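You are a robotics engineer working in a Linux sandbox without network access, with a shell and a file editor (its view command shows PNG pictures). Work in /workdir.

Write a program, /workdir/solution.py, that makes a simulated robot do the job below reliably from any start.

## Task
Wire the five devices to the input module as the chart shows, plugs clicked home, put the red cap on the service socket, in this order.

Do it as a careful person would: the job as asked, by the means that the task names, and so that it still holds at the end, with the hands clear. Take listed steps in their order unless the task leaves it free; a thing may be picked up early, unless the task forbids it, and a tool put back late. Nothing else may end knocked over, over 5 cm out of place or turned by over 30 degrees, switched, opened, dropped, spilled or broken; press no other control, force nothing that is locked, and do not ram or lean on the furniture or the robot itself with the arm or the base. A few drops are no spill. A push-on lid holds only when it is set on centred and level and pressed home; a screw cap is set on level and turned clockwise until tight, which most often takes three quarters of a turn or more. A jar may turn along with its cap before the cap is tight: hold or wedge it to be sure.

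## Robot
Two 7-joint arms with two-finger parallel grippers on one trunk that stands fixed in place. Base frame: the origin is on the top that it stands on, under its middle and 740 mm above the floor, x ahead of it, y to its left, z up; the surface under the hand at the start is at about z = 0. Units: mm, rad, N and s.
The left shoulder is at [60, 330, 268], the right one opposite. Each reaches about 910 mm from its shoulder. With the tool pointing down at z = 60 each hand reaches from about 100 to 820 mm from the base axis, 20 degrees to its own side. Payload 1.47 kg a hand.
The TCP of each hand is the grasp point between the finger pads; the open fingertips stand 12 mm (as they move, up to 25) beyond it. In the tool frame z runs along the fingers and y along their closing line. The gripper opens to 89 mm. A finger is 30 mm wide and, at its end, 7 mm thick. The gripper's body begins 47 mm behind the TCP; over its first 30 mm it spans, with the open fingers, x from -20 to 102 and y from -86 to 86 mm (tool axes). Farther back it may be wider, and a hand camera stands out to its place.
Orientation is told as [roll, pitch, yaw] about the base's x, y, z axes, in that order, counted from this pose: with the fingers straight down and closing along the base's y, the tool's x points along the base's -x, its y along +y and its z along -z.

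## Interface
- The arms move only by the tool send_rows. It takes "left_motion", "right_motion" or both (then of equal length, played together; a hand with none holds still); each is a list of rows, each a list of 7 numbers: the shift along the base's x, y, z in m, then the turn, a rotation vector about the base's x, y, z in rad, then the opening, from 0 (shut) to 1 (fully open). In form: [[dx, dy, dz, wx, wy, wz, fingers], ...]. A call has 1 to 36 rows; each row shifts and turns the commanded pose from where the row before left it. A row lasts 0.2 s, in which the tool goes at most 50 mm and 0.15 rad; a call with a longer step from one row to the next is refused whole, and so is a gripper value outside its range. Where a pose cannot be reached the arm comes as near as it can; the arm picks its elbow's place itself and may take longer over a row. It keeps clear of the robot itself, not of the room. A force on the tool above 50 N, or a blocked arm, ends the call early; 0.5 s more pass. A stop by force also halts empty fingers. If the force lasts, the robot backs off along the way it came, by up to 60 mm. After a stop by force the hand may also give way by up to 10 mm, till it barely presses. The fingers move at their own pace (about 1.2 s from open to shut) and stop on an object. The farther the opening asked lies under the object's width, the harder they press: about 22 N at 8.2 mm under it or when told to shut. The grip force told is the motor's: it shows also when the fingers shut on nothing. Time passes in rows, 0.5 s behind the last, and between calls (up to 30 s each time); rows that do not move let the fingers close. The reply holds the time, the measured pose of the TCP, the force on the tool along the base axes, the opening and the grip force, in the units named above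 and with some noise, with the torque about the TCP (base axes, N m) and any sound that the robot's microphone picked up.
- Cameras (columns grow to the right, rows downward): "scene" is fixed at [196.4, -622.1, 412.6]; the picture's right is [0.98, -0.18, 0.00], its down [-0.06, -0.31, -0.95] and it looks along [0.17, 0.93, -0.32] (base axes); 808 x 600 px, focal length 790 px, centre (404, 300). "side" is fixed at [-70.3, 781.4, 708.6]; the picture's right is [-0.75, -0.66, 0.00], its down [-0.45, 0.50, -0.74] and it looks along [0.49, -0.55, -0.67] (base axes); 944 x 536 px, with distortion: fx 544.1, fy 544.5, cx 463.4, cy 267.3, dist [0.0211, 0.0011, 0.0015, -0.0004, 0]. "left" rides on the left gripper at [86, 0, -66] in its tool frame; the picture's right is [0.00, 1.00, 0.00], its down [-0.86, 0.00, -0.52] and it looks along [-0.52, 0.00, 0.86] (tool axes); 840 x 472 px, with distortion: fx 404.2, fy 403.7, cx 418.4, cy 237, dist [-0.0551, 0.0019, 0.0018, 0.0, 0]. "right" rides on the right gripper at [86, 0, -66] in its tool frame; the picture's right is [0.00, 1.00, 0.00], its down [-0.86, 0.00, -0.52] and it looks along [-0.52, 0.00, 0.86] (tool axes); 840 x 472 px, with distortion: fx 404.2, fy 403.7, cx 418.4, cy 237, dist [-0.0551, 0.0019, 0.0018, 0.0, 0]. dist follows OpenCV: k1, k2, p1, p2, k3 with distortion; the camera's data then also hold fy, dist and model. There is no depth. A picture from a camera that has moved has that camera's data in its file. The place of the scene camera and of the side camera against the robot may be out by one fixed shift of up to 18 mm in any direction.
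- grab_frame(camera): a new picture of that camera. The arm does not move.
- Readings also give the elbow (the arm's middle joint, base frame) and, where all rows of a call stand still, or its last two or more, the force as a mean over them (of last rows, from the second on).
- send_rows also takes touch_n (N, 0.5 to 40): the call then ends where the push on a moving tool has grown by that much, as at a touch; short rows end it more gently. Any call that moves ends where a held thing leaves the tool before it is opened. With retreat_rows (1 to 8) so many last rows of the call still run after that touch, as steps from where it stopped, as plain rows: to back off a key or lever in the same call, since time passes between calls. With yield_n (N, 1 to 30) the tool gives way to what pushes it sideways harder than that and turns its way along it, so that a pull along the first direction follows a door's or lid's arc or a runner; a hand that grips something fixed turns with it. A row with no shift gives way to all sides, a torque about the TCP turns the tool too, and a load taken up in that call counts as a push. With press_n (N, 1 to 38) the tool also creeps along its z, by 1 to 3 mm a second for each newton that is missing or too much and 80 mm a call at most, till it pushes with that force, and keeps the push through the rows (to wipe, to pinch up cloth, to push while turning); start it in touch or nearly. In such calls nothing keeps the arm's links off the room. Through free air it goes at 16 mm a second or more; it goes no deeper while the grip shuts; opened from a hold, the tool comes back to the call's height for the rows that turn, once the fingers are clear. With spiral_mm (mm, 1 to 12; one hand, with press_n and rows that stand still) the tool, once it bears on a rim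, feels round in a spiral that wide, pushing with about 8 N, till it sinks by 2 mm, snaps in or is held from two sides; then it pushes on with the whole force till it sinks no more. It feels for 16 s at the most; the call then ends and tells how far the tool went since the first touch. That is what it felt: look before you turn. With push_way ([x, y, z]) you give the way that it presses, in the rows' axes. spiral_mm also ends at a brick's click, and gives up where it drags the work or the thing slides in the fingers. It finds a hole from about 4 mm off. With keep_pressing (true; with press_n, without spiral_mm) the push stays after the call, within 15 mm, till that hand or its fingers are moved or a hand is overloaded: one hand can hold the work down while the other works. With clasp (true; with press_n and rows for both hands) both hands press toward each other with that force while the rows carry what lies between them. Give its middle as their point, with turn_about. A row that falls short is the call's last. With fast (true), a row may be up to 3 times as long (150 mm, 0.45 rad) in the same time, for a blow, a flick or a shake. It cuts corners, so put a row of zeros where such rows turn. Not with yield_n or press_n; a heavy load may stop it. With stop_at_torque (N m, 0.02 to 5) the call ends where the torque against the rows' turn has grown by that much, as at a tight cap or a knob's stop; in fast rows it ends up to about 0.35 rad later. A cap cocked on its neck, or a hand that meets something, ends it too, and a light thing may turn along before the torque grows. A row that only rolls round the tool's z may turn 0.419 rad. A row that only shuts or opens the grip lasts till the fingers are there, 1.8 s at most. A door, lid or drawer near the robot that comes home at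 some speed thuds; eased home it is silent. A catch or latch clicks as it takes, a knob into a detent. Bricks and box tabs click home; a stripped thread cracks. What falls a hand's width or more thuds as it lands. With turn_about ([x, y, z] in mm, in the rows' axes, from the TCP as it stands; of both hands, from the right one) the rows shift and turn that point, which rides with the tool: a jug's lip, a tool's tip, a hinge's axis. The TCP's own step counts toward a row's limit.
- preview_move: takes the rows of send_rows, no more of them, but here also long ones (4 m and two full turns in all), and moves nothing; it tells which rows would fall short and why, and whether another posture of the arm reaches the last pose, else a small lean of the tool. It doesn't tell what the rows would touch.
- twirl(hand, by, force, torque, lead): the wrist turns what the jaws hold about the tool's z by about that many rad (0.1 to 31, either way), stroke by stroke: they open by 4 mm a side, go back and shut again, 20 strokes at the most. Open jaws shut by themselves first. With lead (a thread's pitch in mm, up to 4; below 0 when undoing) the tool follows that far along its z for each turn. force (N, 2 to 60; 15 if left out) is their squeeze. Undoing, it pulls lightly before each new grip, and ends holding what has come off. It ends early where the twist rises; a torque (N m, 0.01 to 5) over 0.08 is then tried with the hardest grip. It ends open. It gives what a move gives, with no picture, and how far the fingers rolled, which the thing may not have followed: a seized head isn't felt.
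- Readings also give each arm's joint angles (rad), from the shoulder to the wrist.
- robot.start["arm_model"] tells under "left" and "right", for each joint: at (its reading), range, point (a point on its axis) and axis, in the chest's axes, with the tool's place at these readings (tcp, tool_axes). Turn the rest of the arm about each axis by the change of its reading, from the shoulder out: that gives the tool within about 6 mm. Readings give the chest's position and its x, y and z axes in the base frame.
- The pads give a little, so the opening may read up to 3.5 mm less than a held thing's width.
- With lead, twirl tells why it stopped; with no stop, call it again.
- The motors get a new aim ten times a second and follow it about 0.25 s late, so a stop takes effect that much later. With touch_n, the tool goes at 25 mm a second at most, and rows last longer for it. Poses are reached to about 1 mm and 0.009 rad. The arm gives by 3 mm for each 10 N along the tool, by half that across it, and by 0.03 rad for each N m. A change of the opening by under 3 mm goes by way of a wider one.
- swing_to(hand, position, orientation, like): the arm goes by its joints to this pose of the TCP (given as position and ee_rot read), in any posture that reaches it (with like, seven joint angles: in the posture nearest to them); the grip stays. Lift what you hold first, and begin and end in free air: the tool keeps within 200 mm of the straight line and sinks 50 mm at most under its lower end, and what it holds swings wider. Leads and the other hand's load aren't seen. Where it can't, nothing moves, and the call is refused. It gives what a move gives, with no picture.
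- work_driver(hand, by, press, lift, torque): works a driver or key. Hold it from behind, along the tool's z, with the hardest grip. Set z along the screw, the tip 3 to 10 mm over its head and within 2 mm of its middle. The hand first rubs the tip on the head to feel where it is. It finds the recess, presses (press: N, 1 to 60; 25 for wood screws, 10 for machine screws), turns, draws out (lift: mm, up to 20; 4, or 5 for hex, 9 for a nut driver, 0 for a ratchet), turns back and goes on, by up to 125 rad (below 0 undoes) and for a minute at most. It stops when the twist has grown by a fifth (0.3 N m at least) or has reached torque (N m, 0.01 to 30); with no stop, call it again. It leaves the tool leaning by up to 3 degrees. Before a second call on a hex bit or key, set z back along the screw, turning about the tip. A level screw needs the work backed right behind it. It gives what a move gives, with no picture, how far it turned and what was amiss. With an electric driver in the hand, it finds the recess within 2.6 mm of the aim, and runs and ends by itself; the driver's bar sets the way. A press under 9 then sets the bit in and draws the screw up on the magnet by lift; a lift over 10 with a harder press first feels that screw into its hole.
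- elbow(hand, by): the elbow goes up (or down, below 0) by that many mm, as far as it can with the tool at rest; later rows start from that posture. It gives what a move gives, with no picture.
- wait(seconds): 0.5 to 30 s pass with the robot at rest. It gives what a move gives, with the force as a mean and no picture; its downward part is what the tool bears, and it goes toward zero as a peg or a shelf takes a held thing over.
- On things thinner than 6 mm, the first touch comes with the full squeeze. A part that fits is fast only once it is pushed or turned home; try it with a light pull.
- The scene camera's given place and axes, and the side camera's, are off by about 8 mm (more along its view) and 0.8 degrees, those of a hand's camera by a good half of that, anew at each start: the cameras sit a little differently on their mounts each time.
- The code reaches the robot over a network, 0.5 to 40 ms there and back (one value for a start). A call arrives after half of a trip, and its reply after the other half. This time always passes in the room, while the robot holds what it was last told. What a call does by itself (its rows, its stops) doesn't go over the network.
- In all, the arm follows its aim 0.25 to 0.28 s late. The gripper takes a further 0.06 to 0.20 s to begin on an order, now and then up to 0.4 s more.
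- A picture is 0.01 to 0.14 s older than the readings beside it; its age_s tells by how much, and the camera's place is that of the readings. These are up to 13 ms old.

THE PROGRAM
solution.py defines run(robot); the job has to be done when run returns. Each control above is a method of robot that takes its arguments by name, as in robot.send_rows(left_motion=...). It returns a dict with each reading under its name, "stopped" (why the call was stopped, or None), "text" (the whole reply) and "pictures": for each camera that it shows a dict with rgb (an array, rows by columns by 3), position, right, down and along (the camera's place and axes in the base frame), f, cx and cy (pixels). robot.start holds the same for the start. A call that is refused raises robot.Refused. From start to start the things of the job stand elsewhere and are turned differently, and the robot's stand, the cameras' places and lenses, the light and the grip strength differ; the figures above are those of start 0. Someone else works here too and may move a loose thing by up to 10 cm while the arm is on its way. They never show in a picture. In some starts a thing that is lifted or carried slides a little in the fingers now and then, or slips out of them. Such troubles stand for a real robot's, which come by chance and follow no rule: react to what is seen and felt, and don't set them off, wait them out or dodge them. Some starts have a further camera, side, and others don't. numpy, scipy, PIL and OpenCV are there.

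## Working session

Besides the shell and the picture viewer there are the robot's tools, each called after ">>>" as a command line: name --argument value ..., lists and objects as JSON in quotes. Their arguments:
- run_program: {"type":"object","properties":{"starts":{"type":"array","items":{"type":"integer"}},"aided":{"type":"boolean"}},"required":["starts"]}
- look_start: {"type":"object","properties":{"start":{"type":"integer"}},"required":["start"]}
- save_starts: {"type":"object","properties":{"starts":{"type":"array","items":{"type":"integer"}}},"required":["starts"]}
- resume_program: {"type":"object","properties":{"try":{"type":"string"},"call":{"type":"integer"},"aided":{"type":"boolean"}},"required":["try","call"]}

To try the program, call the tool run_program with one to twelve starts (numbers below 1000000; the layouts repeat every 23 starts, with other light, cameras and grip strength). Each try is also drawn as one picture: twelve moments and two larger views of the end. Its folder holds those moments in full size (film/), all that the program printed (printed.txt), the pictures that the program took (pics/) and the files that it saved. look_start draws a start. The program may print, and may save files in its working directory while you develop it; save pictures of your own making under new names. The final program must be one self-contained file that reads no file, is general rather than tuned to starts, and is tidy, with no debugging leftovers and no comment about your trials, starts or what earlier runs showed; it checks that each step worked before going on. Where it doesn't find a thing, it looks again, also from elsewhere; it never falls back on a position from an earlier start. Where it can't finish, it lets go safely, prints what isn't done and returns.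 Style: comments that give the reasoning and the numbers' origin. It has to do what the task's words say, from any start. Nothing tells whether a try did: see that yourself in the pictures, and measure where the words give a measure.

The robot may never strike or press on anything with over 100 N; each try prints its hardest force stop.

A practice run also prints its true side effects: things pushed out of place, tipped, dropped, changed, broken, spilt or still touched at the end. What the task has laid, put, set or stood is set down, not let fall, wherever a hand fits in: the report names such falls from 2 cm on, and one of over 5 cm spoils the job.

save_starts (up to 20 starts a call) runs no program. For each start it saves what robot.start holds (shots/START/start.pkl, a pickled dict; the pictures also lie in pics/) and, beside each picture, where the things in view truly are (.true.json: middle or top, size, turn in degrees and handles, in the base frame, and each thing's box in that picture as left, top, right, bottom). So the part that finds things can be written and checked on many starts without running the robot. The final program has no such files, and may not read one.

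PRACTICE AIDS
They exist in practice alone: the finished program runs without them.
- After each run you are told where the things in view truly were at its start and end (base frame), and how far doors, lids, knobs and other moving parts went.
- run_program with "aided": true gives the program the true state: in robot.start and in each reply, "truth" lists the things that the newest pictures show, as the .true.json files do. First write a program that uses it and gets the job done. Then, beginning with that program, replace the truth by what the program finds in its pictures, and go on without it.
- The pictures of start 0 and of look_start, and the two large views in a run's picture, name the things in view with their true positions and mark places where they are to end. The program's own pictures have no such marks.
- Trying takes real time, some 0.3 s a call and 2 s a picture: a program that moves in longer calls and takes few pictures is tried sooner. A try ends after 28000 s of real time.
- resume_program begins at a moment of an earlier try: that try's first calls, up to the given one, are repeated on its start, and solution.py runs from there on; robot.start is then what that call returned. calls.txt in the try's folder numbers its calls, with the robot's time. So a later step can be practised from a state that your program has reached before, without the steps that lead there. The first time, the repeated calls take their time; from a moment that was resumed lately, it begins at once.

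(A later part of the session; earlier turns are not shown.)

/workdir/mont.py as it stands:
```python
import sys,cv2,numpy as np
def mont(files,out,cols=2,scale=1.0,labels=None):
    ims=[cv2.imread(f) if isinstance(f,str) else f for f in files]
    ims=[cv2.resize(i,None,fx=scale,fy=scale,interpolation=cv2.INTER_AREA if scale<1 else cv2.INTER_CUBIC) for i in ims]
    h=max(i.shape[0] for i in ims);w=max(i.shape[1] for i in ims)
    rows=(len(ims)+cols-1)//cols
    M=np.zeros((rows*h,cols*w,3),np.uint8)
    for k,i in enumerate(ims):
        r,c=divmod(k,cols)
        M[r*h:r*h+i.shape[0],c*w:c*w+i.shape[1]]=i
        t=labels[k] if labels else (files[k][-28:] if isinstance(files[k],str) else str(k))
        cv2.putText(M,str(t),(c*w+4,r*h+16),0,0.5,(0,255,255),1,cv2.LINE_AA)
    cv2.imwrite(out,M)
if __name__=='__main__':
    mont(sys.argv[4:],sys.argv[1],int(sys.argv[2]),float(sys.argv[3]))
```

View /workdir/v/a.png

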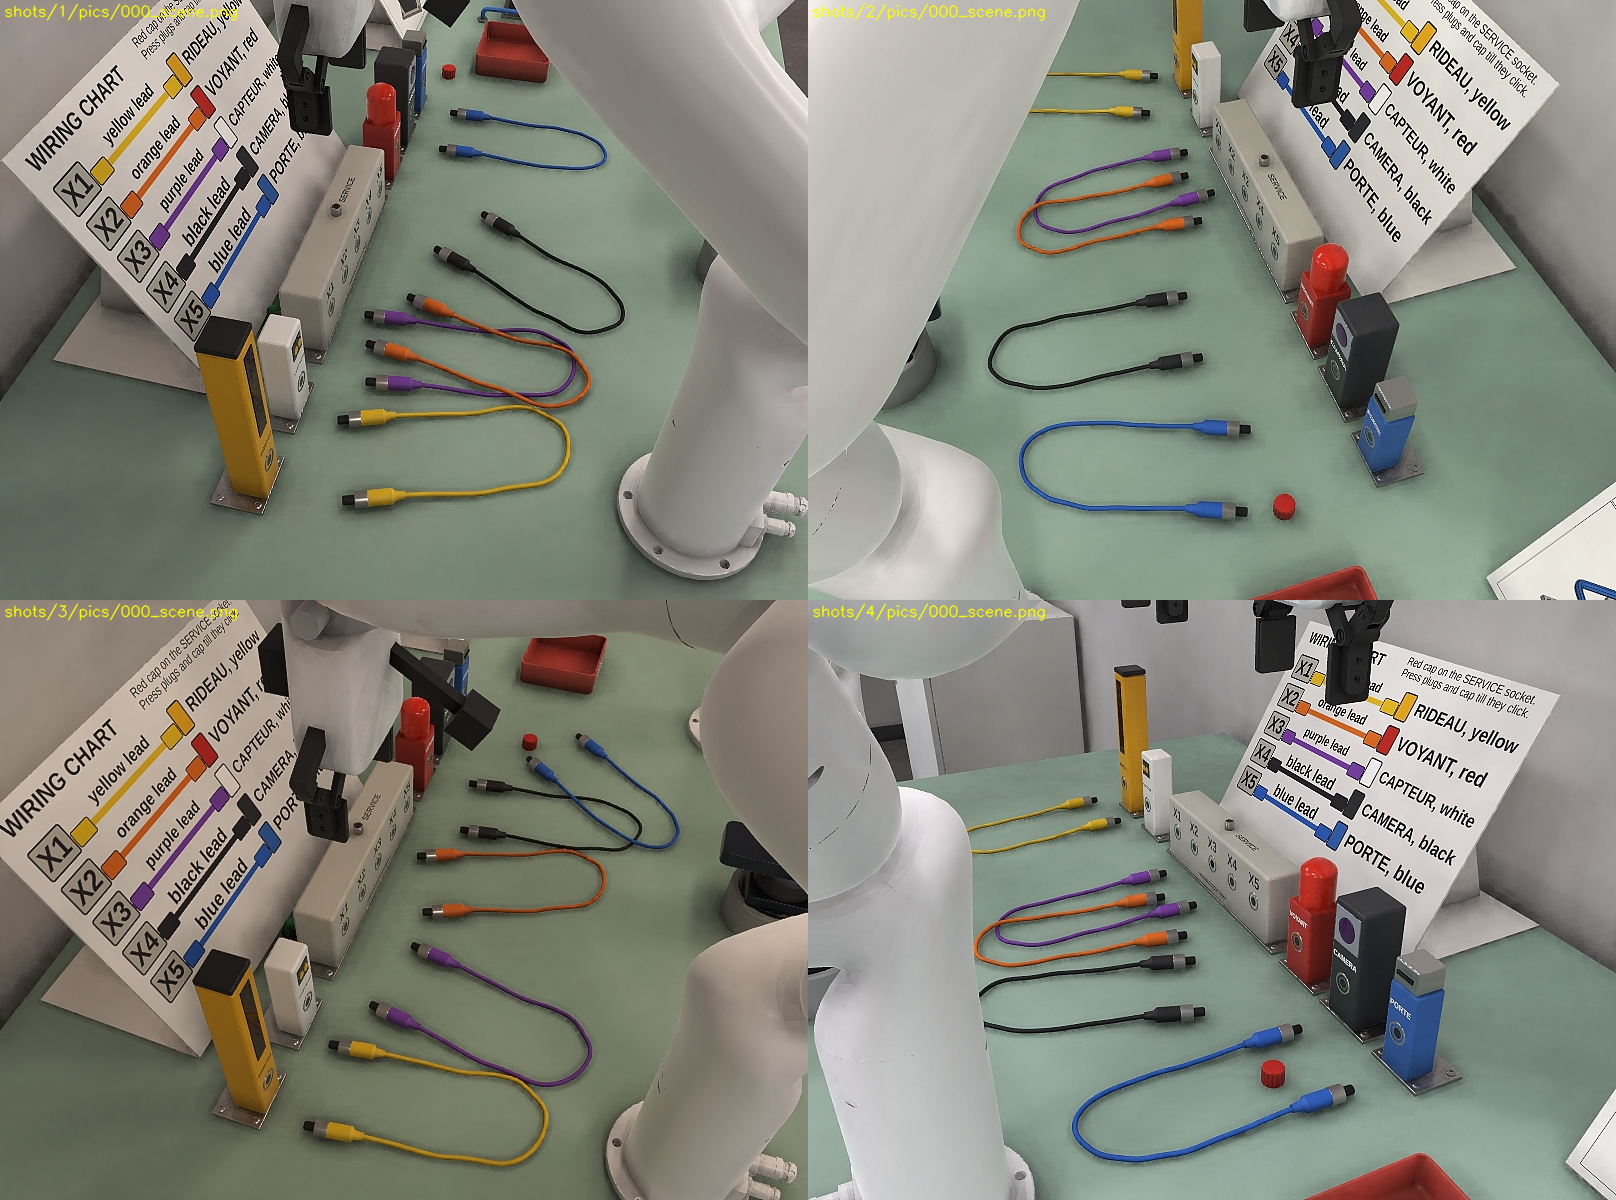

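View /workdir/v/b.png

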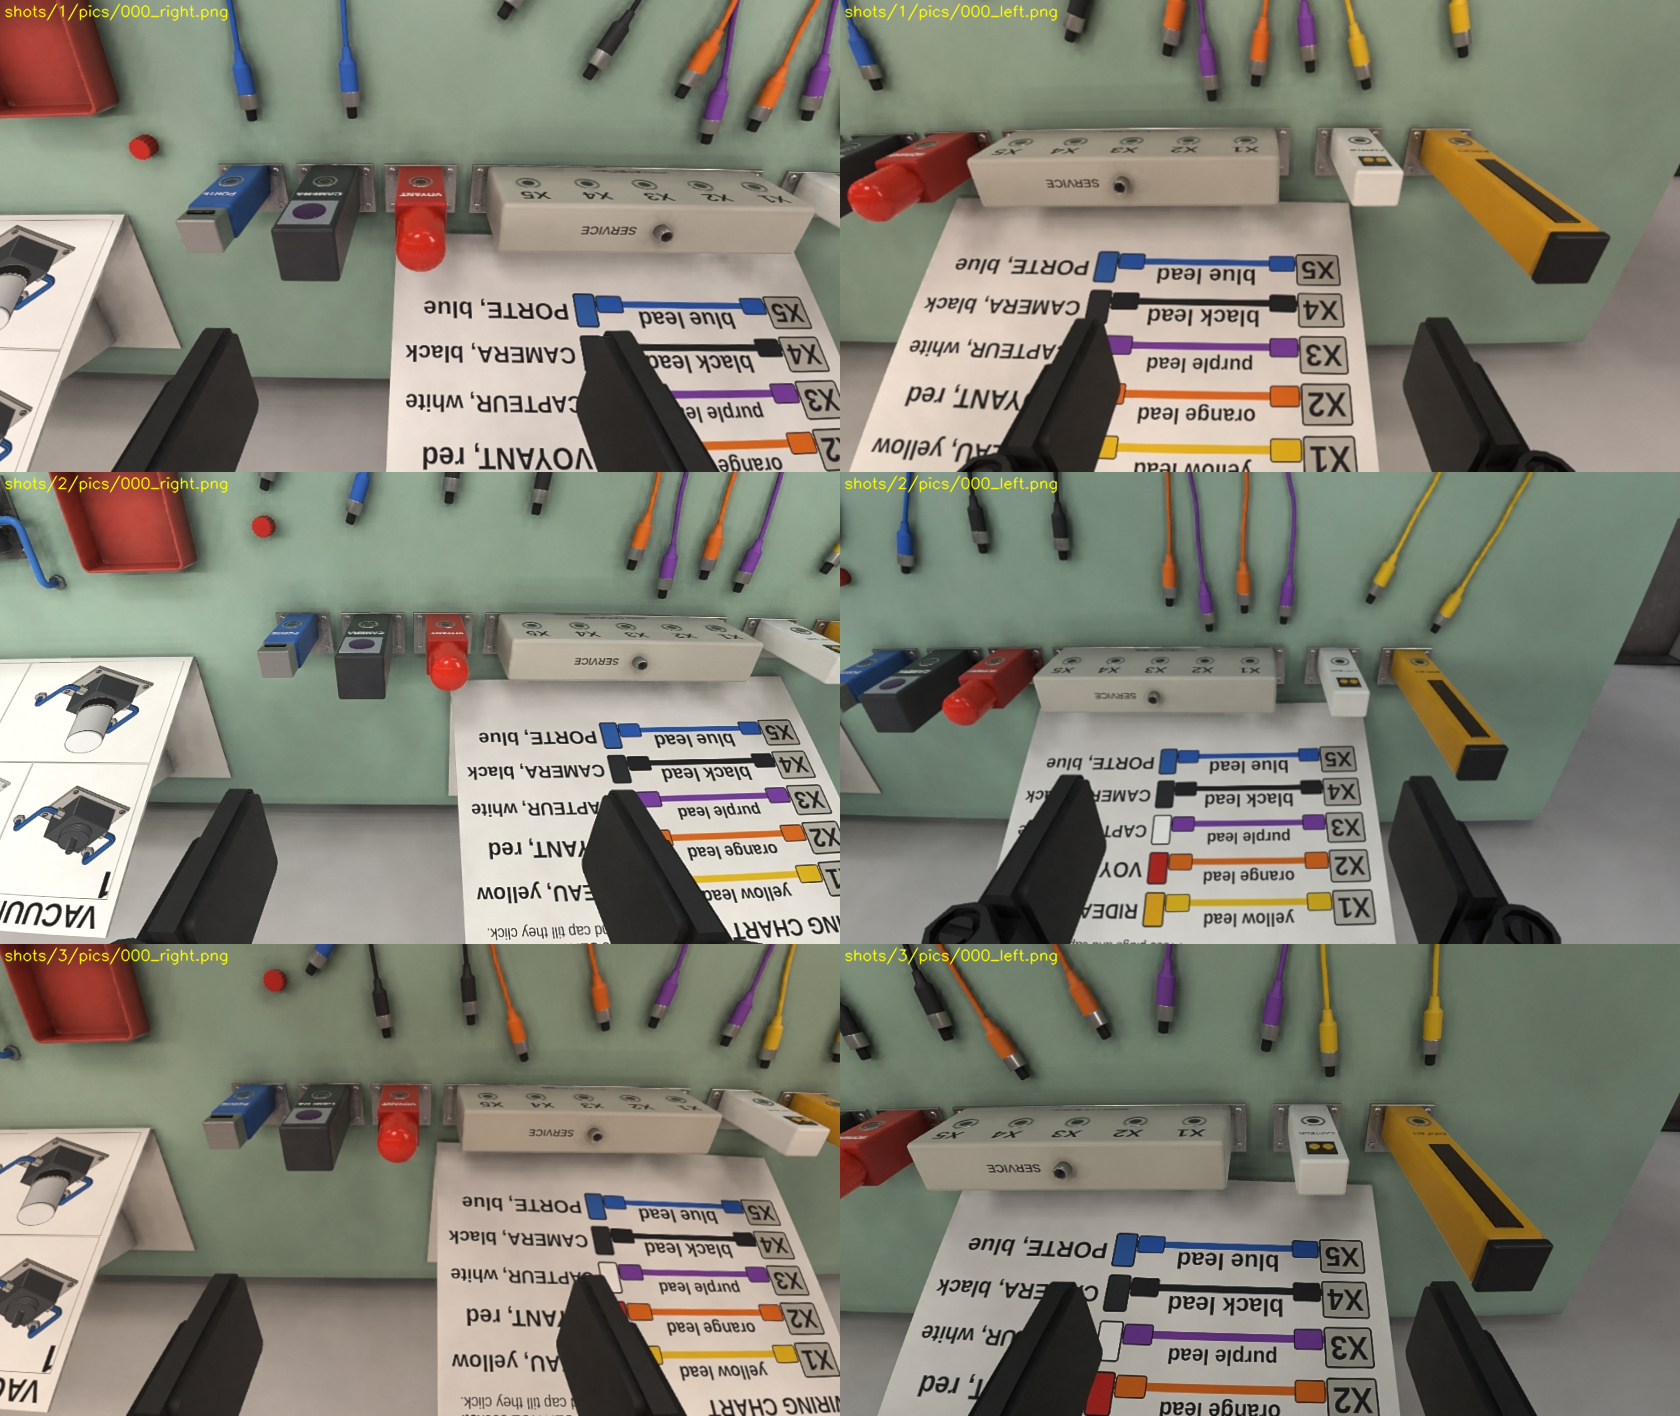

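```bash
cd /workdir; python3 mont.py v/a.png 4 0.55 shots/{5,6,7,8,9,10,11,12,13,14,15,16,17,18,19,20,21,22}/pics/000_scene.png;python3 mont.py v/b.png 4 0.5 shots/{4,5,6,7,8,9,10,11,12,13,14,15,16,17,18,19,20,21,22}/pics/000_right.png
```

```text
(no output)
```

View /workdir/v/a.png

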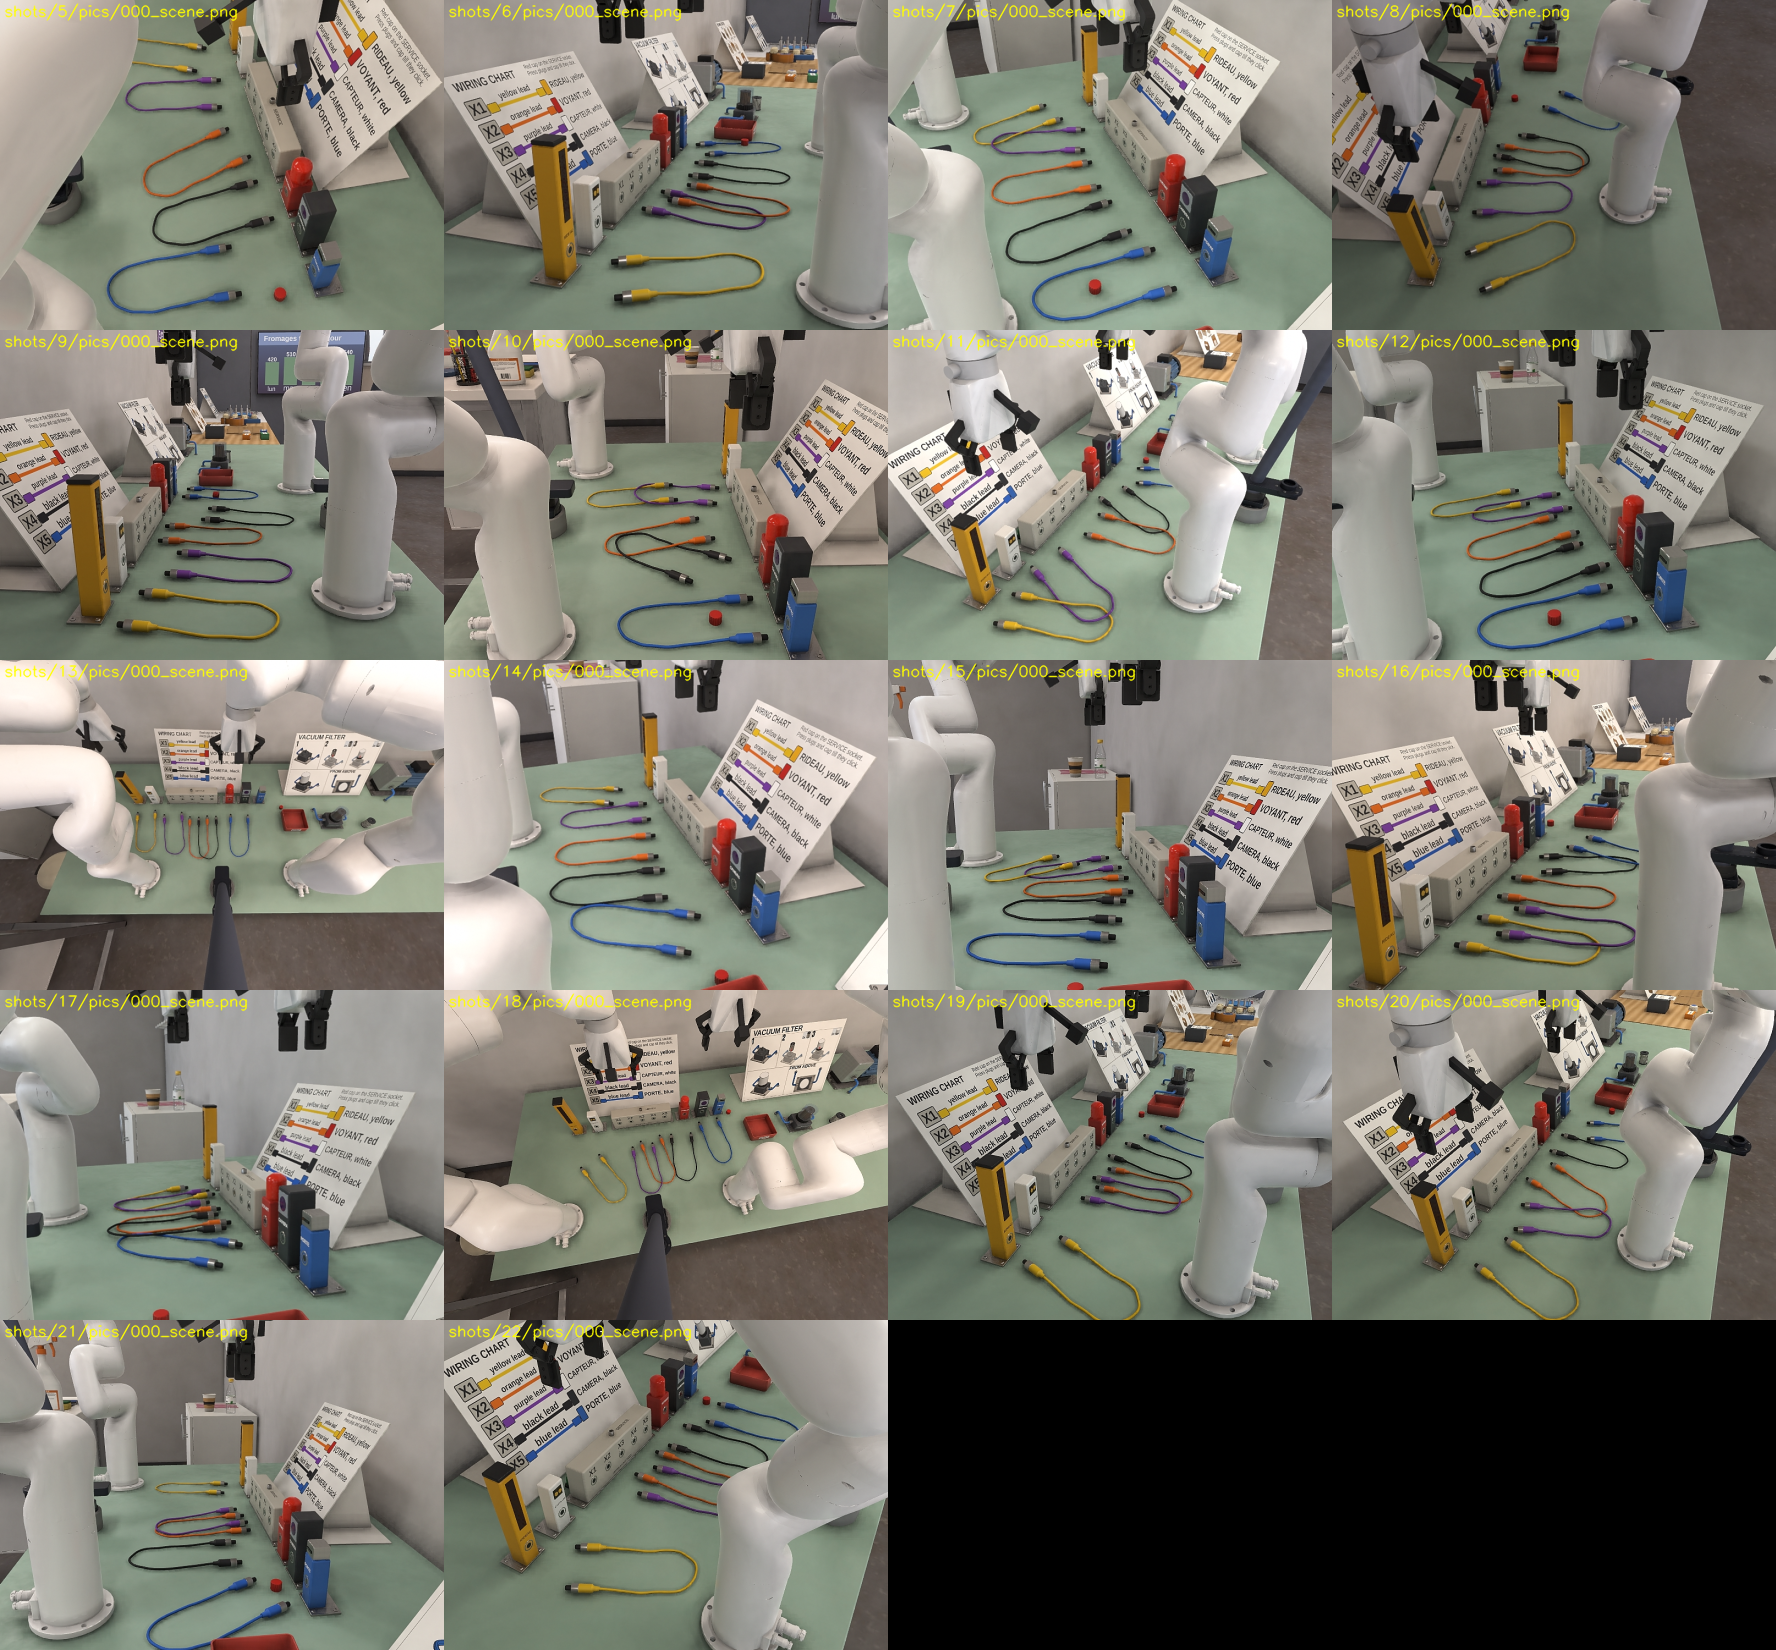

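View /workdir/v/b.png

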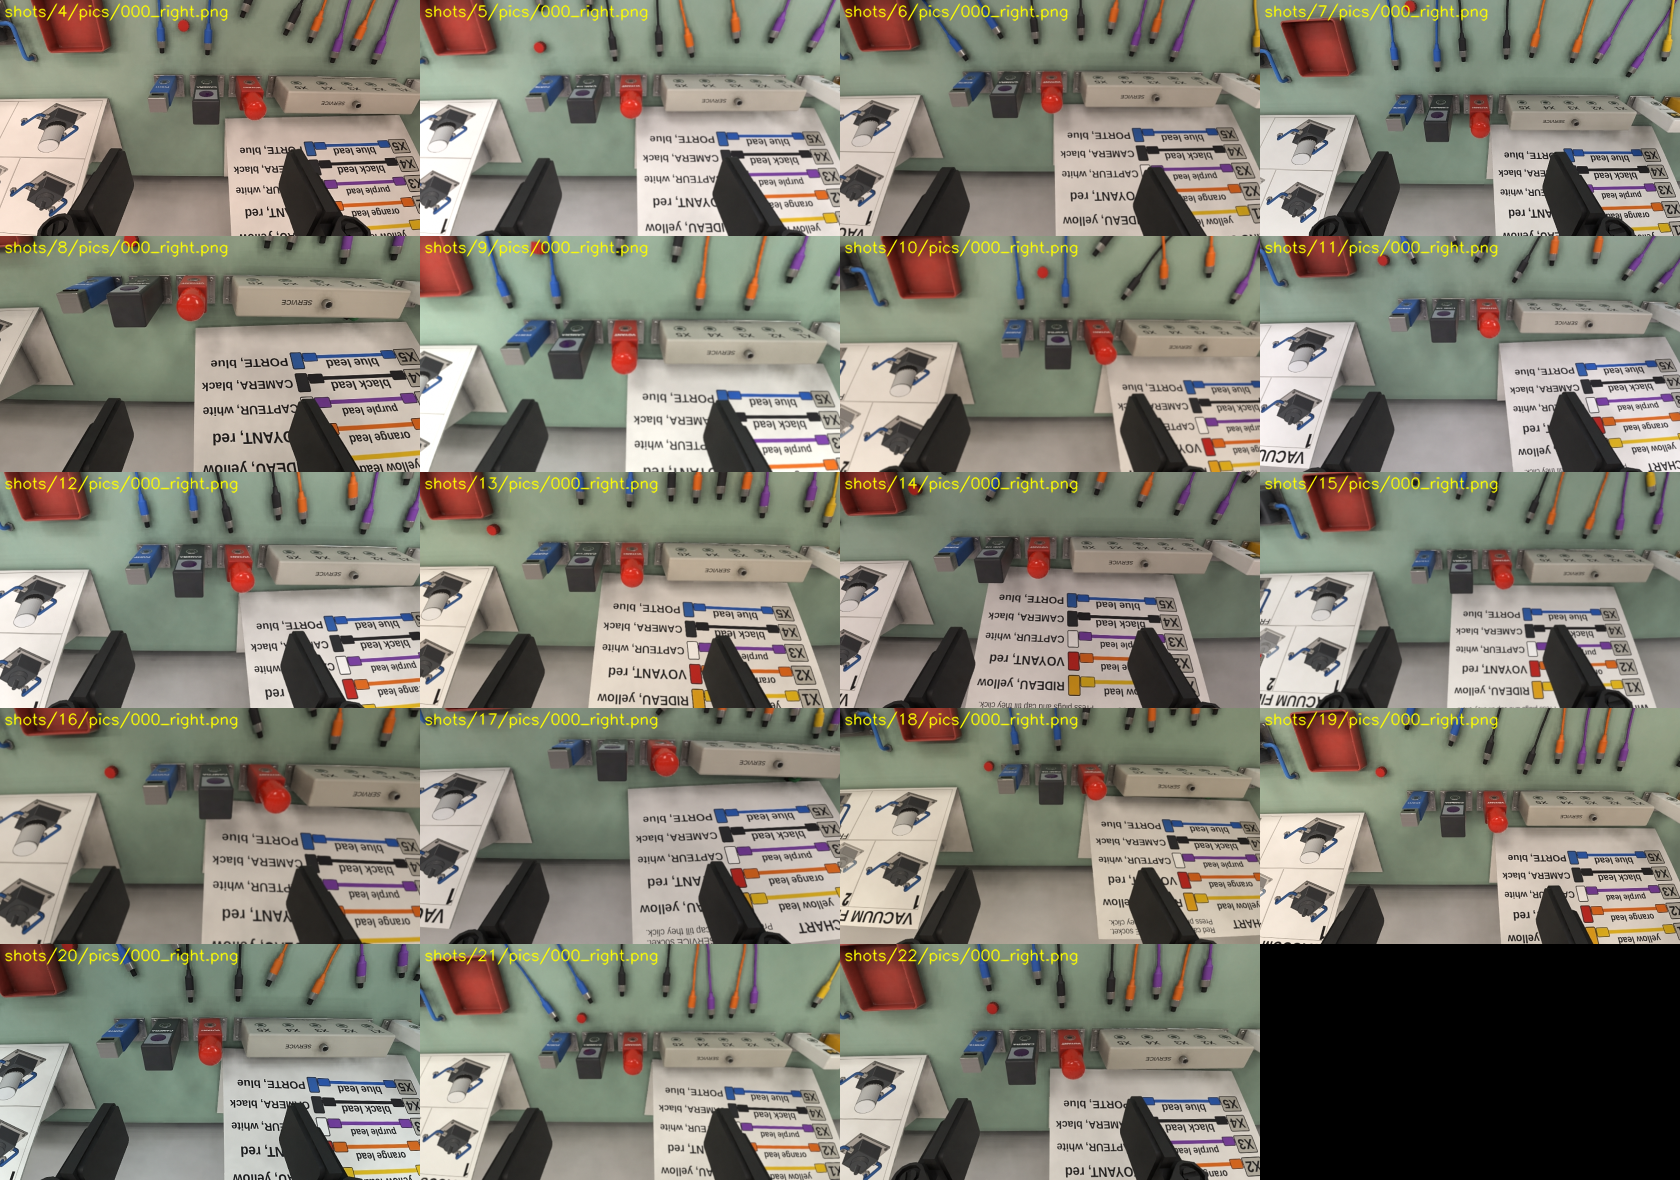

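```bash
cd /workdir; cat > lib0.py <<'E'
import time, pickle
import numpy as np, cv2
from scipy.spatial.transform import Rotation as Rot
R0=np.diag([-1.,1,-1])
def ori(tilt=0,yaw=0,roll=0):
    return Rot.from_euler('xyz',[roll,-tilt,yaw],degrees=True).as_matrix()@R0
class Arm:
    def __init__(s,robot,name):
        s.r=robot;s.n=name;s.note(robot.start);s.grip=min(1,s.opening/88.7)
    def note(s,o):
        s.o=o;n=s.n
        s.p=np.array(o[n+'_position'],float);s.R=Rot.from_euler('xyz',o[n+'_ee_rot']).as_matrix()@R0
        s.opening=o[n+'_opening'];s.f=np.array(o[n+'_wrist_force'])
    def send(s,rows,**k):
        t=time.time()
        o=s.r.send_rows(**{s.n+'_motion':[[float(x) for x in r] for r in rows]},**k);s.note(o)
        print(s.n,'t',o['clock'],'p',s.p,'rot',o[s.n+'_ee_rot'],'f',s.f,'m',o[s.n+'_moment'],'open',s.opening,o[s.n+'_grasp_force'],'stop',o['stopped'],list(o['pictures']),'%.1fs'%(time.time()-t))
        ex=[l for l in o['text'].split('\n') if not l.startswith(('left_','right_','clock','chest'))]
        if ex: print('    ',ex)
        return o
    def move(s,p=None,R=None,grip=None,step=35,still=0,**k):
        if grip is not None:s.grip=grip
        d=np.zeros(3) if p is None else np.array(p,float)-s.p
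        w=np.zeros(3) if R is None else Rot.from_matrix(R@s.R.T).as_rotvec()
        n=int(max(1,np.ceil(np.linalg.norm(d)/step),np.ceil(np.linalg.norm(w)/0.12)))
        return s.send([[*(d/n/1000),*(w/n),s.grip]]*n+[[0]*6+[s.grip]]*still,**k)
    def pic(s):
        t=time.time();o=s.r.grab_frame(camera=s.n);s.note(o)
        LOG.append((s.n,s.p,s.R,s.opening,{k:v for k,v in o['pictures'][s.n].items()}))
        print('pic',len(LOG)-1,s.n,s.p,o[s.n+'_ee_rot'],'%.1fs'%(time.time()-t))
        return o['pictures'][s.n]
LOG=[]
def dump(): pickle.dump(LOG,open('log.pkl','wb'))
E
cat > e1.py <<'E'
def run(robot):
    L=Arm(robot,'left');Rr=Arm(robot,'right')
    Y=100
    Rr.move([330,-300,300],ori(0))
    L.move([330,Y+200,250],ori(0));
    for y in (Y+220,Y+60):
        L.move([370,y,100],ori(15)) if y<Y+100 else L.move([340,y,100],ori(15))
        L.pic()
    L.move([370,Y,70],ori(15));L.pic()
    L.move([370,Y,70],ori(15),grip=0.2,still=6);L.pic()
    L.move([330,Y,80],ori(30),grip=1,still=5);L.pic()
    L.move([330,Y,100],ori(20,25));L.pic()
    L.move([330,Y,100],ori(20,-25));L.pic()
    L.move([330,Y+100,230],ori(-25));L.pic()
    L.move([330,Y+150,200],ori(0),grip=0.2,still=3)
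    Rr.move([330,Y-250,200],ori(15))
    Rr.move([330,Y-250,100],ori(15));Rr.pic()
    Rr.move([330,Y-250,230],ori(-25));Rr.pic()
    Rr.move([330,Y-150,230],ori(45,90));Rr.pic()
    Rr.move([330,Y-150,230],ori(60,90));Rr.pic()
    o=robot.grab_frame(camera='scene');print(o.keys())
    dump()
E
cat lib0.py e1.py > solution.py
```

```text
(no output)
```

>>> run_program --starts '[1]' --aided true

```text
start 1: the program crashed; ended at 5 s after 4 calls; force stops 0; side effects: none; picture: runs/003_start1/film.png
truly, at the start (base frame, mm): yellow lead middle [241.0, 303.0, 3.0]; yellow plug middle [337.0, 384.0, 8.0], turned -71.0 degrees; yellow plug middle [366.0, 301.0, 8.0], turned -71.0 degrees; orange lead middle [236.0, 200.0, 6.0]; orange plug middle [363.0, 212.0, 8.0], turned -98.0 degrees; orange plug middle [337.0, 139.0, 8.0], turned -107.0 degrees; purple lead middle [247.0, 193.0, 3.0]; purple plug middle [351.0, 253.0, 8.0], turned -81.0 degrees; purple plug middle [375.0, 167.0, 8.0], turned -86.0 degrees; black lead middle [201.0, 77.0, 3.0]; black plug middle [325.0, 59.0, 8.0], turned -117.0 degrees; black plug middle [283.0, -15.0, 8.0], turned -121.0 degrees; blue lead middle [242.0, -196.0, 3.0]; blue plug middle [358.0, -150.0, 8.0], turned -89.0 degrees; blue plug middle [360.0, -238.0, 8.0], turned -89.0 degrees; service socket middle [452.0, 100.0, 90.0], turned -90.0 degrees
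truly, at the end (base frame, mm): yellow lead middle [241.0, 303.0, 3.0]; yellow plug middle [337.0, 384.0, 8.0], turned -71.0 degrees; yellow plug middle [366.0, 301.0, 8.0], turned -71.0 degrees; orange lead middle [236.0, 200.0, 6.0]; orange plug middle [363.0, 212.0, 8.0], turned -98.0 degrees; orange plug middle [337.0, 139.0, 8.0], turned -107.0 degrees; purple lead middle [247.0, 193.0, 3.0]; purple plug middle [351.0, 253.0, 8.0], turned -81.0 degrees; purple plug middle [375.0, 167.0, 8.0], turned -86.0 degrees; black lead middle [201.0, 77.0, 3.0]; black plug middle [325.0, 59.0, 8.0], turned -117.0 degrees; black plug middle [283.0, -15.0, 8.0], turned -121.0 degrees; blue lead middle [242.0, -196.0, 3.0]; blue plug middle [358.0, -150.0, 8.0], turned -89.0 degrees; blue plug middle [360.0, -238.0, 8.0], turned -89.0 degrees; service socket middle [452.0, 100.0, 90.0], turned -90.0 degrees
right t 2.1 p [ 328.9 -301.   298.2] rot [0.003, 0.0, 0.0] f [-0.2 -0.3  1.1] m [-0.01, 0.0, -0.04] open 89.2 0.1 stop None [] 1.7s
     ["right joints allow a turn about the tool's z of: [6.283, -1.571]"]
left t 3.4 p [328.1 297.  250.1] rot [-0.002, -0.004, 0.0] f [-1.  -0.6  0.1] m [0.02, 0.0, 0.01] open 88.7 0.1 stop None [] 1.4s
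     ["left joints allow a turn about the tool's z of: [1.396, -6.283]"]
left t 4.9 p [343.7 325.2 101.5] rot [0.0, -0.253, -0.002] f [-0.7 -0.2 -0.3] m [0.01, -0.03, -0.01] open 88.7 0.0 stop None [] 1.6s
     ["left joints allow a turn about the tool's z of: [0.698, -6.283]"]
Traceback (most recent call last):
  File "solution.py", line 41, in run
    L.pic()
    ~~~~~^^
  File "solution.py", line 28, in pic
    t=time.time();o=s.r.grab_frame(camera=s.n);s.note(o)
                                               ~~~~~~^^^
  File "solution.py", line 12, in note
    s.p=np.array(o[n+'_position'],float);s.R=Rot.from_euler('xyz',o[n+'_ee_rot']).as_matrix()@R0
                 ~^^^^^^^^^^^^^^^
KeyError: 'left_position'
```

```bash
cd /workdir; python3 - <<'E'
s=open('lib0.py').read()
s=s.replace("s.grip=min(1,s.opening/88.7)","s.grip=1;s.cp=s.p.copy();s.cR=s.R.copy()")
s=s.replace("np.array(p,float)-s.p","np.array(p,float)-s.cp").replace("R@s.R.T","R@s.cR.T")
s=s.replace("still=0,","still=2,")
s=s.replace("        return s.send([[*(d/n/1000),*(w/n),s.grip]]*n+[[0]*6+[s.grip]]*still,**k)",
"""        s.cp=s.cp+d;s.cR=Rot.from_rotvec(w).as_matrix()@s.cR
        o=s.send([[*(d/n/1000),*(w/n),s.grip]]*n+[[0]*6+[s.grip]]*still,**k)
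        if o['stopped'] or 'press_n' in k: s.cp=s.p.copy();s.cR=s.R.copy()
        print('      err',(s.p-s.cp).round(1),Rot.from_matrix(s.R@s.cR.T).as_rotvec().round(3))
        return o""")
s=s.replace("o=s.r.grab_frame(camera=s.n);s.note(o)","o=s.r.grab_frame(camera=s.n)")
s=s.replace("o[s.n+'_ee_rot'],'%.1fs'%(time.time()-t))\n        return o['pictures']","'%.1fs'%(time.time()-t))\n        return o['pictures']")
s=s.replace("'clock','chest'","'clock','chest','left joints','right joints'")
open('lib0.py','w').write(s)
E
sed -i "s/print(o.keys())/print(o.keys(),o['text'],o.get('truth'))/" e1.py
cat lib0.py e1.py > solution.py; ls runs/003_start1; cat runs/003_start1/calls.txt
```

```text
calls.txt
film
film.png
pics
printed.txt
solution.py
1 2.1 s send_rows
2 3.4 s send_rows
3 4.9 s send_rows
4 4.9 s grab_frame
```

>>> run_program --starts '[1]' --aided true

```text
start 1: the program ran to its end; ended at 34 s after 29 calls; force stops 0; side effects: none; picture: runs/004_start1/film.png
truly, at the start (base frame, mm): yellow lead middle [241.0, 303.0, 3.0]; yellow plug middle [337.0, 384.0, 8.0], turned -71.0 degrees; yellow plug middle [366.0, 301.0, 8.0], turned -71.0 degrees; orange lead middle [236.0, 200.0, 6.0]; orange plug middle [363.0, 212.0, 8.0], turned -98.0 degrees; orange plug middle [337.0, 139.0, 8.0], turned -107.0 degrees; purple lead middle [247.0, 193.0, 3.0]; purple plug middle [351.0, 253.0, 8.0], turned -81.0 degrees; purple plug middle [375.0, 167.0, 8.0], turned -86.0 degrees; black lead middle [201.0, 77.0, 3.0]; black plug middle [325.0, 59.0, 8.0], turned -117.0 degrees; black plug middle [283.0, -15.0, 8.0], turned -121.0 degrees; blue lead middle [242.0, -196.0, 3.0]; blue plug middle [358.0, -150.0, 8.0], turned -89.0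 degrees; blue plug middle [360.0, -238.0, 8.0], turned -89.0 degrees; service socket middle [452.0, 100.0, 90.0], turned -90.0 degrees
truly, at the end (base frame, mm): yellow lead middle [241.0, 303.0, 3.0]; yellow plug middle [337.0, 384.0, 8.0], turned -71.0 degrees; yellow plug middle [366.0, 301.0, 8.0], turned -71.0 degrees; orange lead middle [236.0, 200.0, 6.0]; orange plug middle [363.0, 212.0, 8.0], turned -98.0 degrees; orange plug middle [337.0, 139.0, 8.0], turned -107.0 degrees; purple lead middle [247.0, 193.0, 3.0]; purple plug middle [351.0, 253.0, 8.0], turned -81.0 degrees; purple plug middle [375.0, 167.0, 8.0], turned -86.0 degrees; black lead middle [201.0, 77.0, 3.0]; black plug middle [325.0, 59.0, 8.0], turned -117.0 degrees; black plug middle [283.0, -15.0, 8.0], turned -121.0 degrees; blue lead middle [242.0, -196.0, 3.0]; blue plug middle [358.0, -150.0, 8.0], turned -89.0 degrees; blue plug middle [360.0, -238.0, 8.0], turned -89.0 degrees; service socket middle [452.0, 100.0, 90.0], turned -90.0 degrees
      err [-1.9 -4.6  0.6] [-0.307  0.08  -0.087]
pic 11 right [328.1 -54.6 230.6] 1.4s
dict_keys(['stopped', 'text', 'taken', 'truth', 'pictures']) taken [{'name': 'yellow lead', 'centre': [241.0, 303.0, 3.0], 'corners': [[189.0, 256.0, 2.0], [341.0, 292.0, 8.0], [312.0, 375.0, 8.0], [176.0, 313.0, 2.0]], 'top_z': 8.0}, {'name': 'yellow plug', 'centre': [337.0, 384.0, 8.0], 'size': [16.0, 16.0, 57.0], 'yaw': -71.0, 'tilt': 90, 'foot_top_z': [0.0, 16.0]}, {'name': 'yellow plug', 'centre': [366.0, 301.0, 8.0], 'size': [16.0, 16.0, 57.0], 'yaw': -71.0, 'tilt': 90, 'foot_top_z': [0.0, 16.0]}, {'name': 'orange lead', 'centre': [236.0, 200.0, 6.0], 'corners': [[312.0, 147.0, 9.0], [337.0, 215.0, 8.0], [179.0, 237.0, 6.0], [163.0, 190.0, 6.0]],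 'top_z': 9.0}, {'name': 'orange plug', 'centre': [363.0, 212.0, 8.0], 'size': [16.0, 16.0, 57.0], 'yaw': -98.0, 'tilt': 90, 'foot_top_z': [-1.0, 16.0]}, {'name': 'orange plug', 'centre': [337.0, 139.0, 8.0], 'size': [16.0, 16.0, 57.0], 'yaw': -107.0, 'tilt': 89, 'foot_top_z': [-1.0, 18.0]}, {'name': 'purple lead', 'centre': [247.0, 193.0, 3.0], 'corners': [[187.0, 156.0, 2.0], [349.0, 165.0, 8.0], [325.0, 249.0, 8.0], [184.0, 215.0, 2.0]], 'top_z': 8.0}, {'name': 'purple plug', 'centre': [351.0, 253.0, 8.0], 'size': [16.0, 16.0, 57.0], 'yaw': -81.0, 'tilt': 90, 'foot_top_z': [0.0, 16.0]}, {'name': 'purple plug', 'centre': [375.0, 167.0, 8.0], 'size': [16.0, 16.0, 57.0], 'yaw': -86.0, 'tilt': 90, 'foot_top_z': [0.0, 16.0]}, {'name': 'black lead', 'centre': [201.0, 77.0, 3.0], 'corners': [[260.0, -1.0, 8.0], [302.0, 71.0, 8.0], [163.0, 133.0, 2.0], [131.0, 83.0, 2.0]], 'top_z': 8.0}, {'name': 'black plug', 'centre': [325.0, 59.0, 8.0], 'size': [16.0, 16.0, 57.0], 'yaw': -117.0, 'tilt': 90, 'foot_top_z': [0.0, 16.0]}, {'name': 'black plug', 'centre': [283.0, -15.0, 8.0], 'size': [16.0, 16.0, 57.0], 'yaw': -121.0, 'tilt': 90, 'foot_top_z': [0.0, 16.0]}, {'name': 'blue lead', 'centre': [242.0, -196.0, 3.0], 'corners': [[180.0, -224.0, 2.0], [333.0, -238.0, 8.0], [331.0, -151.0, 8.0], [177.0, -170.0, 2.0]], 'top_z': 8.0}, {'name': 'blue plug', 'centre': [358.0, -150.0, 8.0], 'size': [16.0, 16.0, 57.0], 'yaw': -89.0, 'tilt': 90, 'foot_top_z': [0.0, 16.0]}, {'name': 'blue plug', 'centre': [360.0, -238.0, 8.0], 'size': [16.0, 16.0, 57.0], 'yaw': -89.0, 'tilt': 90, 'foot_top_z': [0.0, 16.0]}, {'name': 'service socket', 'centre': [452.0, 100.0, 90.0], 'size': [12.0, 12.0, 10.0], 'yaw': -90.0, 'tilt': 0, 'foot_top_z': [85.0, 95.0]}]
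```

```bash
cd /workdir; ls runs/004_start1 runs/004_start1/pics; cut -c1-220 runs/004_start1/printed.txt; python3 mont.py v/a.png 2 1 $(ls runs/004_start1/pics/*.png | grep -v 000_ | head -6);python3 mont.py v/b.png 2 1 $(ls runs/004_start1/pics/*.png | grep -v 000_ | tail -n +7 | head -6)
```

```text
runs/004_start1:
calls.txt
film
film.png
log.pkl
pics
printed.txt
solution.py

runs/004_start1/pics:
000_left.json
000_left.png
000_right.json
000_right.png
000_scene.json
000_scene.png
000_side.json
000_side.png
005_left.json
005_left.png
007_left.json
007_left.png
009_left.json
009_left.png
012_left.json
012_left.png
014_left.json
014_left.png
016_left.json
016_left.png
019_left.json
019_left.png
021_left.json
021_left.png
026_right.json
026_right.png
028_right.json
028_right.png
031_right.json
031_right.png
033_right.json
033_right.png
034_scene.json
034_scene.png
right t 2.5 p [ 328.9 -300.4  298. ] rot [0.0, 0.0, -0.002] f [0.  1.1 1. ] m [-0.01, 0.01, -0.04] open 89.2 0.1 stop None [] 2.0s
      err [-1.1 -0.4 -2. ] [ 0.     0.    -0.002]
left t 4.2 p [328.7 297.  250. ] rot [0.0, -0.002, 0.0] f [-0.9 -0.6  0. ] m [-0.02, -0.02, 0.02] open 88.7 0.2 stop None [] 1.6s
      err [-1.3 -3.   0. ] [ 0.    -0.002  0.   ]
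left t 6.1 p [341.9 322.1 101.7] rot [-0.002, -0.262, -0.002] f [-0.9 -0.3 -0.3] m [0.0, -0.01, -0.02] open 88.7 0.0 stop None [] 1.8s
      err [1.9 2.1 1.7] [-0.002 -0.    -0.003]
pic 0 left [341.9 322.1 101.7] 1.8s
left t 8.1 p [371.8 158.3 100.3] rot [-0.002, -0.262, 0.0] f [-0.8 -0.3  0. ] m [0.02, 0.02, -0.01] open 88.7 0.1 stop None [] 1.7s
      err [ 1.8 -1.7  0.3] [-0.002 -0.    -0.001]
pic 1 left [371.8 158.3 100.3] 1.5s
left t 9.4 p [371.3  99.4  68.4] rot [-0.002, -0.262, -0.002] f [ 0.5  0.3 -0.2] m [0.01, 0.0, 0.0] open 88.7 0.1 stop None [] 1.4s
      err [ 1.3 -0.6 -1.6] [-0.002 -0.    -0.003]
pic 2 left [371.3  99.4  68.4] 1.5s
left t 12.4 p [371.1  99.5  68.2] rot [-0.002, -0.262, -0.002] f [ 0.9 -0.5  0.7] m [0.01, 0.01, 0.0] open 17.7 0.1 stop None [] 2.1s
      err [ 1.1 -0.5 -1.8] [-0.002 -0.    -0.003]
pic 3 left [371.1  99.5  68.2] 1.8s
left t 14.6 p [330.8  99.4  78.3] rot [0.0, -0.52, -0.003] f [ 0.1  0.1 -0.2] m [-0.02, 0.04, -0.02] open 89.0 0.0 stop None [] 2.1s
      err [ 0.8 -0.6 -1.7] [ 0.     0.004 -0.003]
pic 4 left [330.8  99.4  78.3] 1.5s
left t 16.3 p [329.5  99.2 100.5] rot [0.0, -0.347, 0.436] f [ 0.1  0.3 -0.1] m [0.02, -0.01, -0.02] open 89.0 0.0 stop None [] 1.5s
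      err [-0.5 -0.8  0.5] [-0.001  0.002 -0.   ]
pic 5 left [329.5  99.2 100.5] 1.7s
left t 18.9 p [329.4 101.   99.6] rot [0.003, -0.349, -0.438] f [-0.9 -0.4  0.1] m [0.04, -0.03, 0.01] open 89.0 0.0 stop None [] 2.2s
      err [-0.6  1.  -0.4] [ 0.003 -0.001 -0.001]
pic 6 left [329.4 101.   99.6] 1.6s
left t 21.4 p [329.5 200.1 230. ] rot [0.0, 0.438, -0.005] f [0.5 0.7 0.5] m [0.0, -0.03, -0.03] open 89.0 0.1 stop None [] 2.1s
      err [-0.5  0.1  0. ] [ 0.     0.002 -0.005]
pic 7 left [329.5 200.1 230. ] 1.4s
left t 23.4 p [329.5 249.8 199.7] rot [0.0, 0.002, 0.005] f [-1.3  0.   0.5] m [0.0, 0.01, 0.04] open 17.6 0.0 stop None [] 1.5s
      err [-0.5 -0.2 -0.3] [-0.     0.002  0.005]
right t 25.5 p [ 328.7 -147.8  199.9] rot [0.0, -0.262, -0.002] f [ 0.   0.  -0.4] m [-0.03, 0.01, 0.02] open 89.2 0.1 stop None [] 1.7s
      err [-1.3  2.2 -0.1] [-0.    -0.    -0.002]
right t 27.0 p [ 328.1 -149.5   99.1] rot [0.002, -0.262, -0.003] f [0.2 0.6 0.2] m [0.02, 0.02, -0.02] open 89.2 0.0 stop None [] 1.7s
      err [-1.9  0.5 -0.9] [ 0.002 -0.    -0.002]
pic 8 right [ 328.1 -149.5   99.1] 1.5s
right t 29.2 p [ 327.8 -149.8  229.8] rot [0.002, 0.433, 0.0] f [ 1.  -0.1  0.2] m [0.02, 0.04, -0.03] open 89.2 0.2 stop None [] 1.8s
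      err [-2.2  0.2 -0.2] [ 0.002 -0.003 -0.001]
pic 9 right [ 327.8 -149.8  229.8] 1.4s
right t 33.0 p [328.2 -55.1 229.7] rot [0.08, -0.721, 1.421] f [-0.3  0.  -0.1] m [-0.03, 0.02, 0.0] open 89.2 0.1 stop None [] 4.1s
     ['right hand out of reach, approached as far as the arm can: row 16 (row 16: joint 2, 7 at its end (1 is at the shoulder); short by 6.0 mm and 0.122 rad)']
      err [-1.8 -5.1 -0.3] [-0.06   0.063 -0.095]
pic 10 right [328.2 -55.1 229.7] 2.3s
right t 33.7 p [328.1 -54.6 230.6] rot [0.088, -0.735, 1.414] f [-0.2  0.6  0.1] m [0.0, 0.01, 0.01] open 89.2 0.0 stop None [] 0.8s
     ['right hand out of reach, approached as far as the arm can: row 1 (row 1: joint 2, 7 at its end (1 is at the shoulder); short by 1.0 mm and 0.07 rad)']
      err [-1.9 -4.6  0.6] [-0.307  0.08  -0.087]
pic 11 right [328.1 -54.6 230.6] 1.4s
dict_keys(['stopped', 'text', 'taken', 'truth', 'pictures']) taken [{'name': 'yellow lead', 'centre': [241.0, 303.0, 3.0], 'corners': [[189.0, 256.0, 2.0], [341.0, 292.0, 8.0], [312.0, 375.0, 8.0], [176.0, 313.0, 2.0]], 
```

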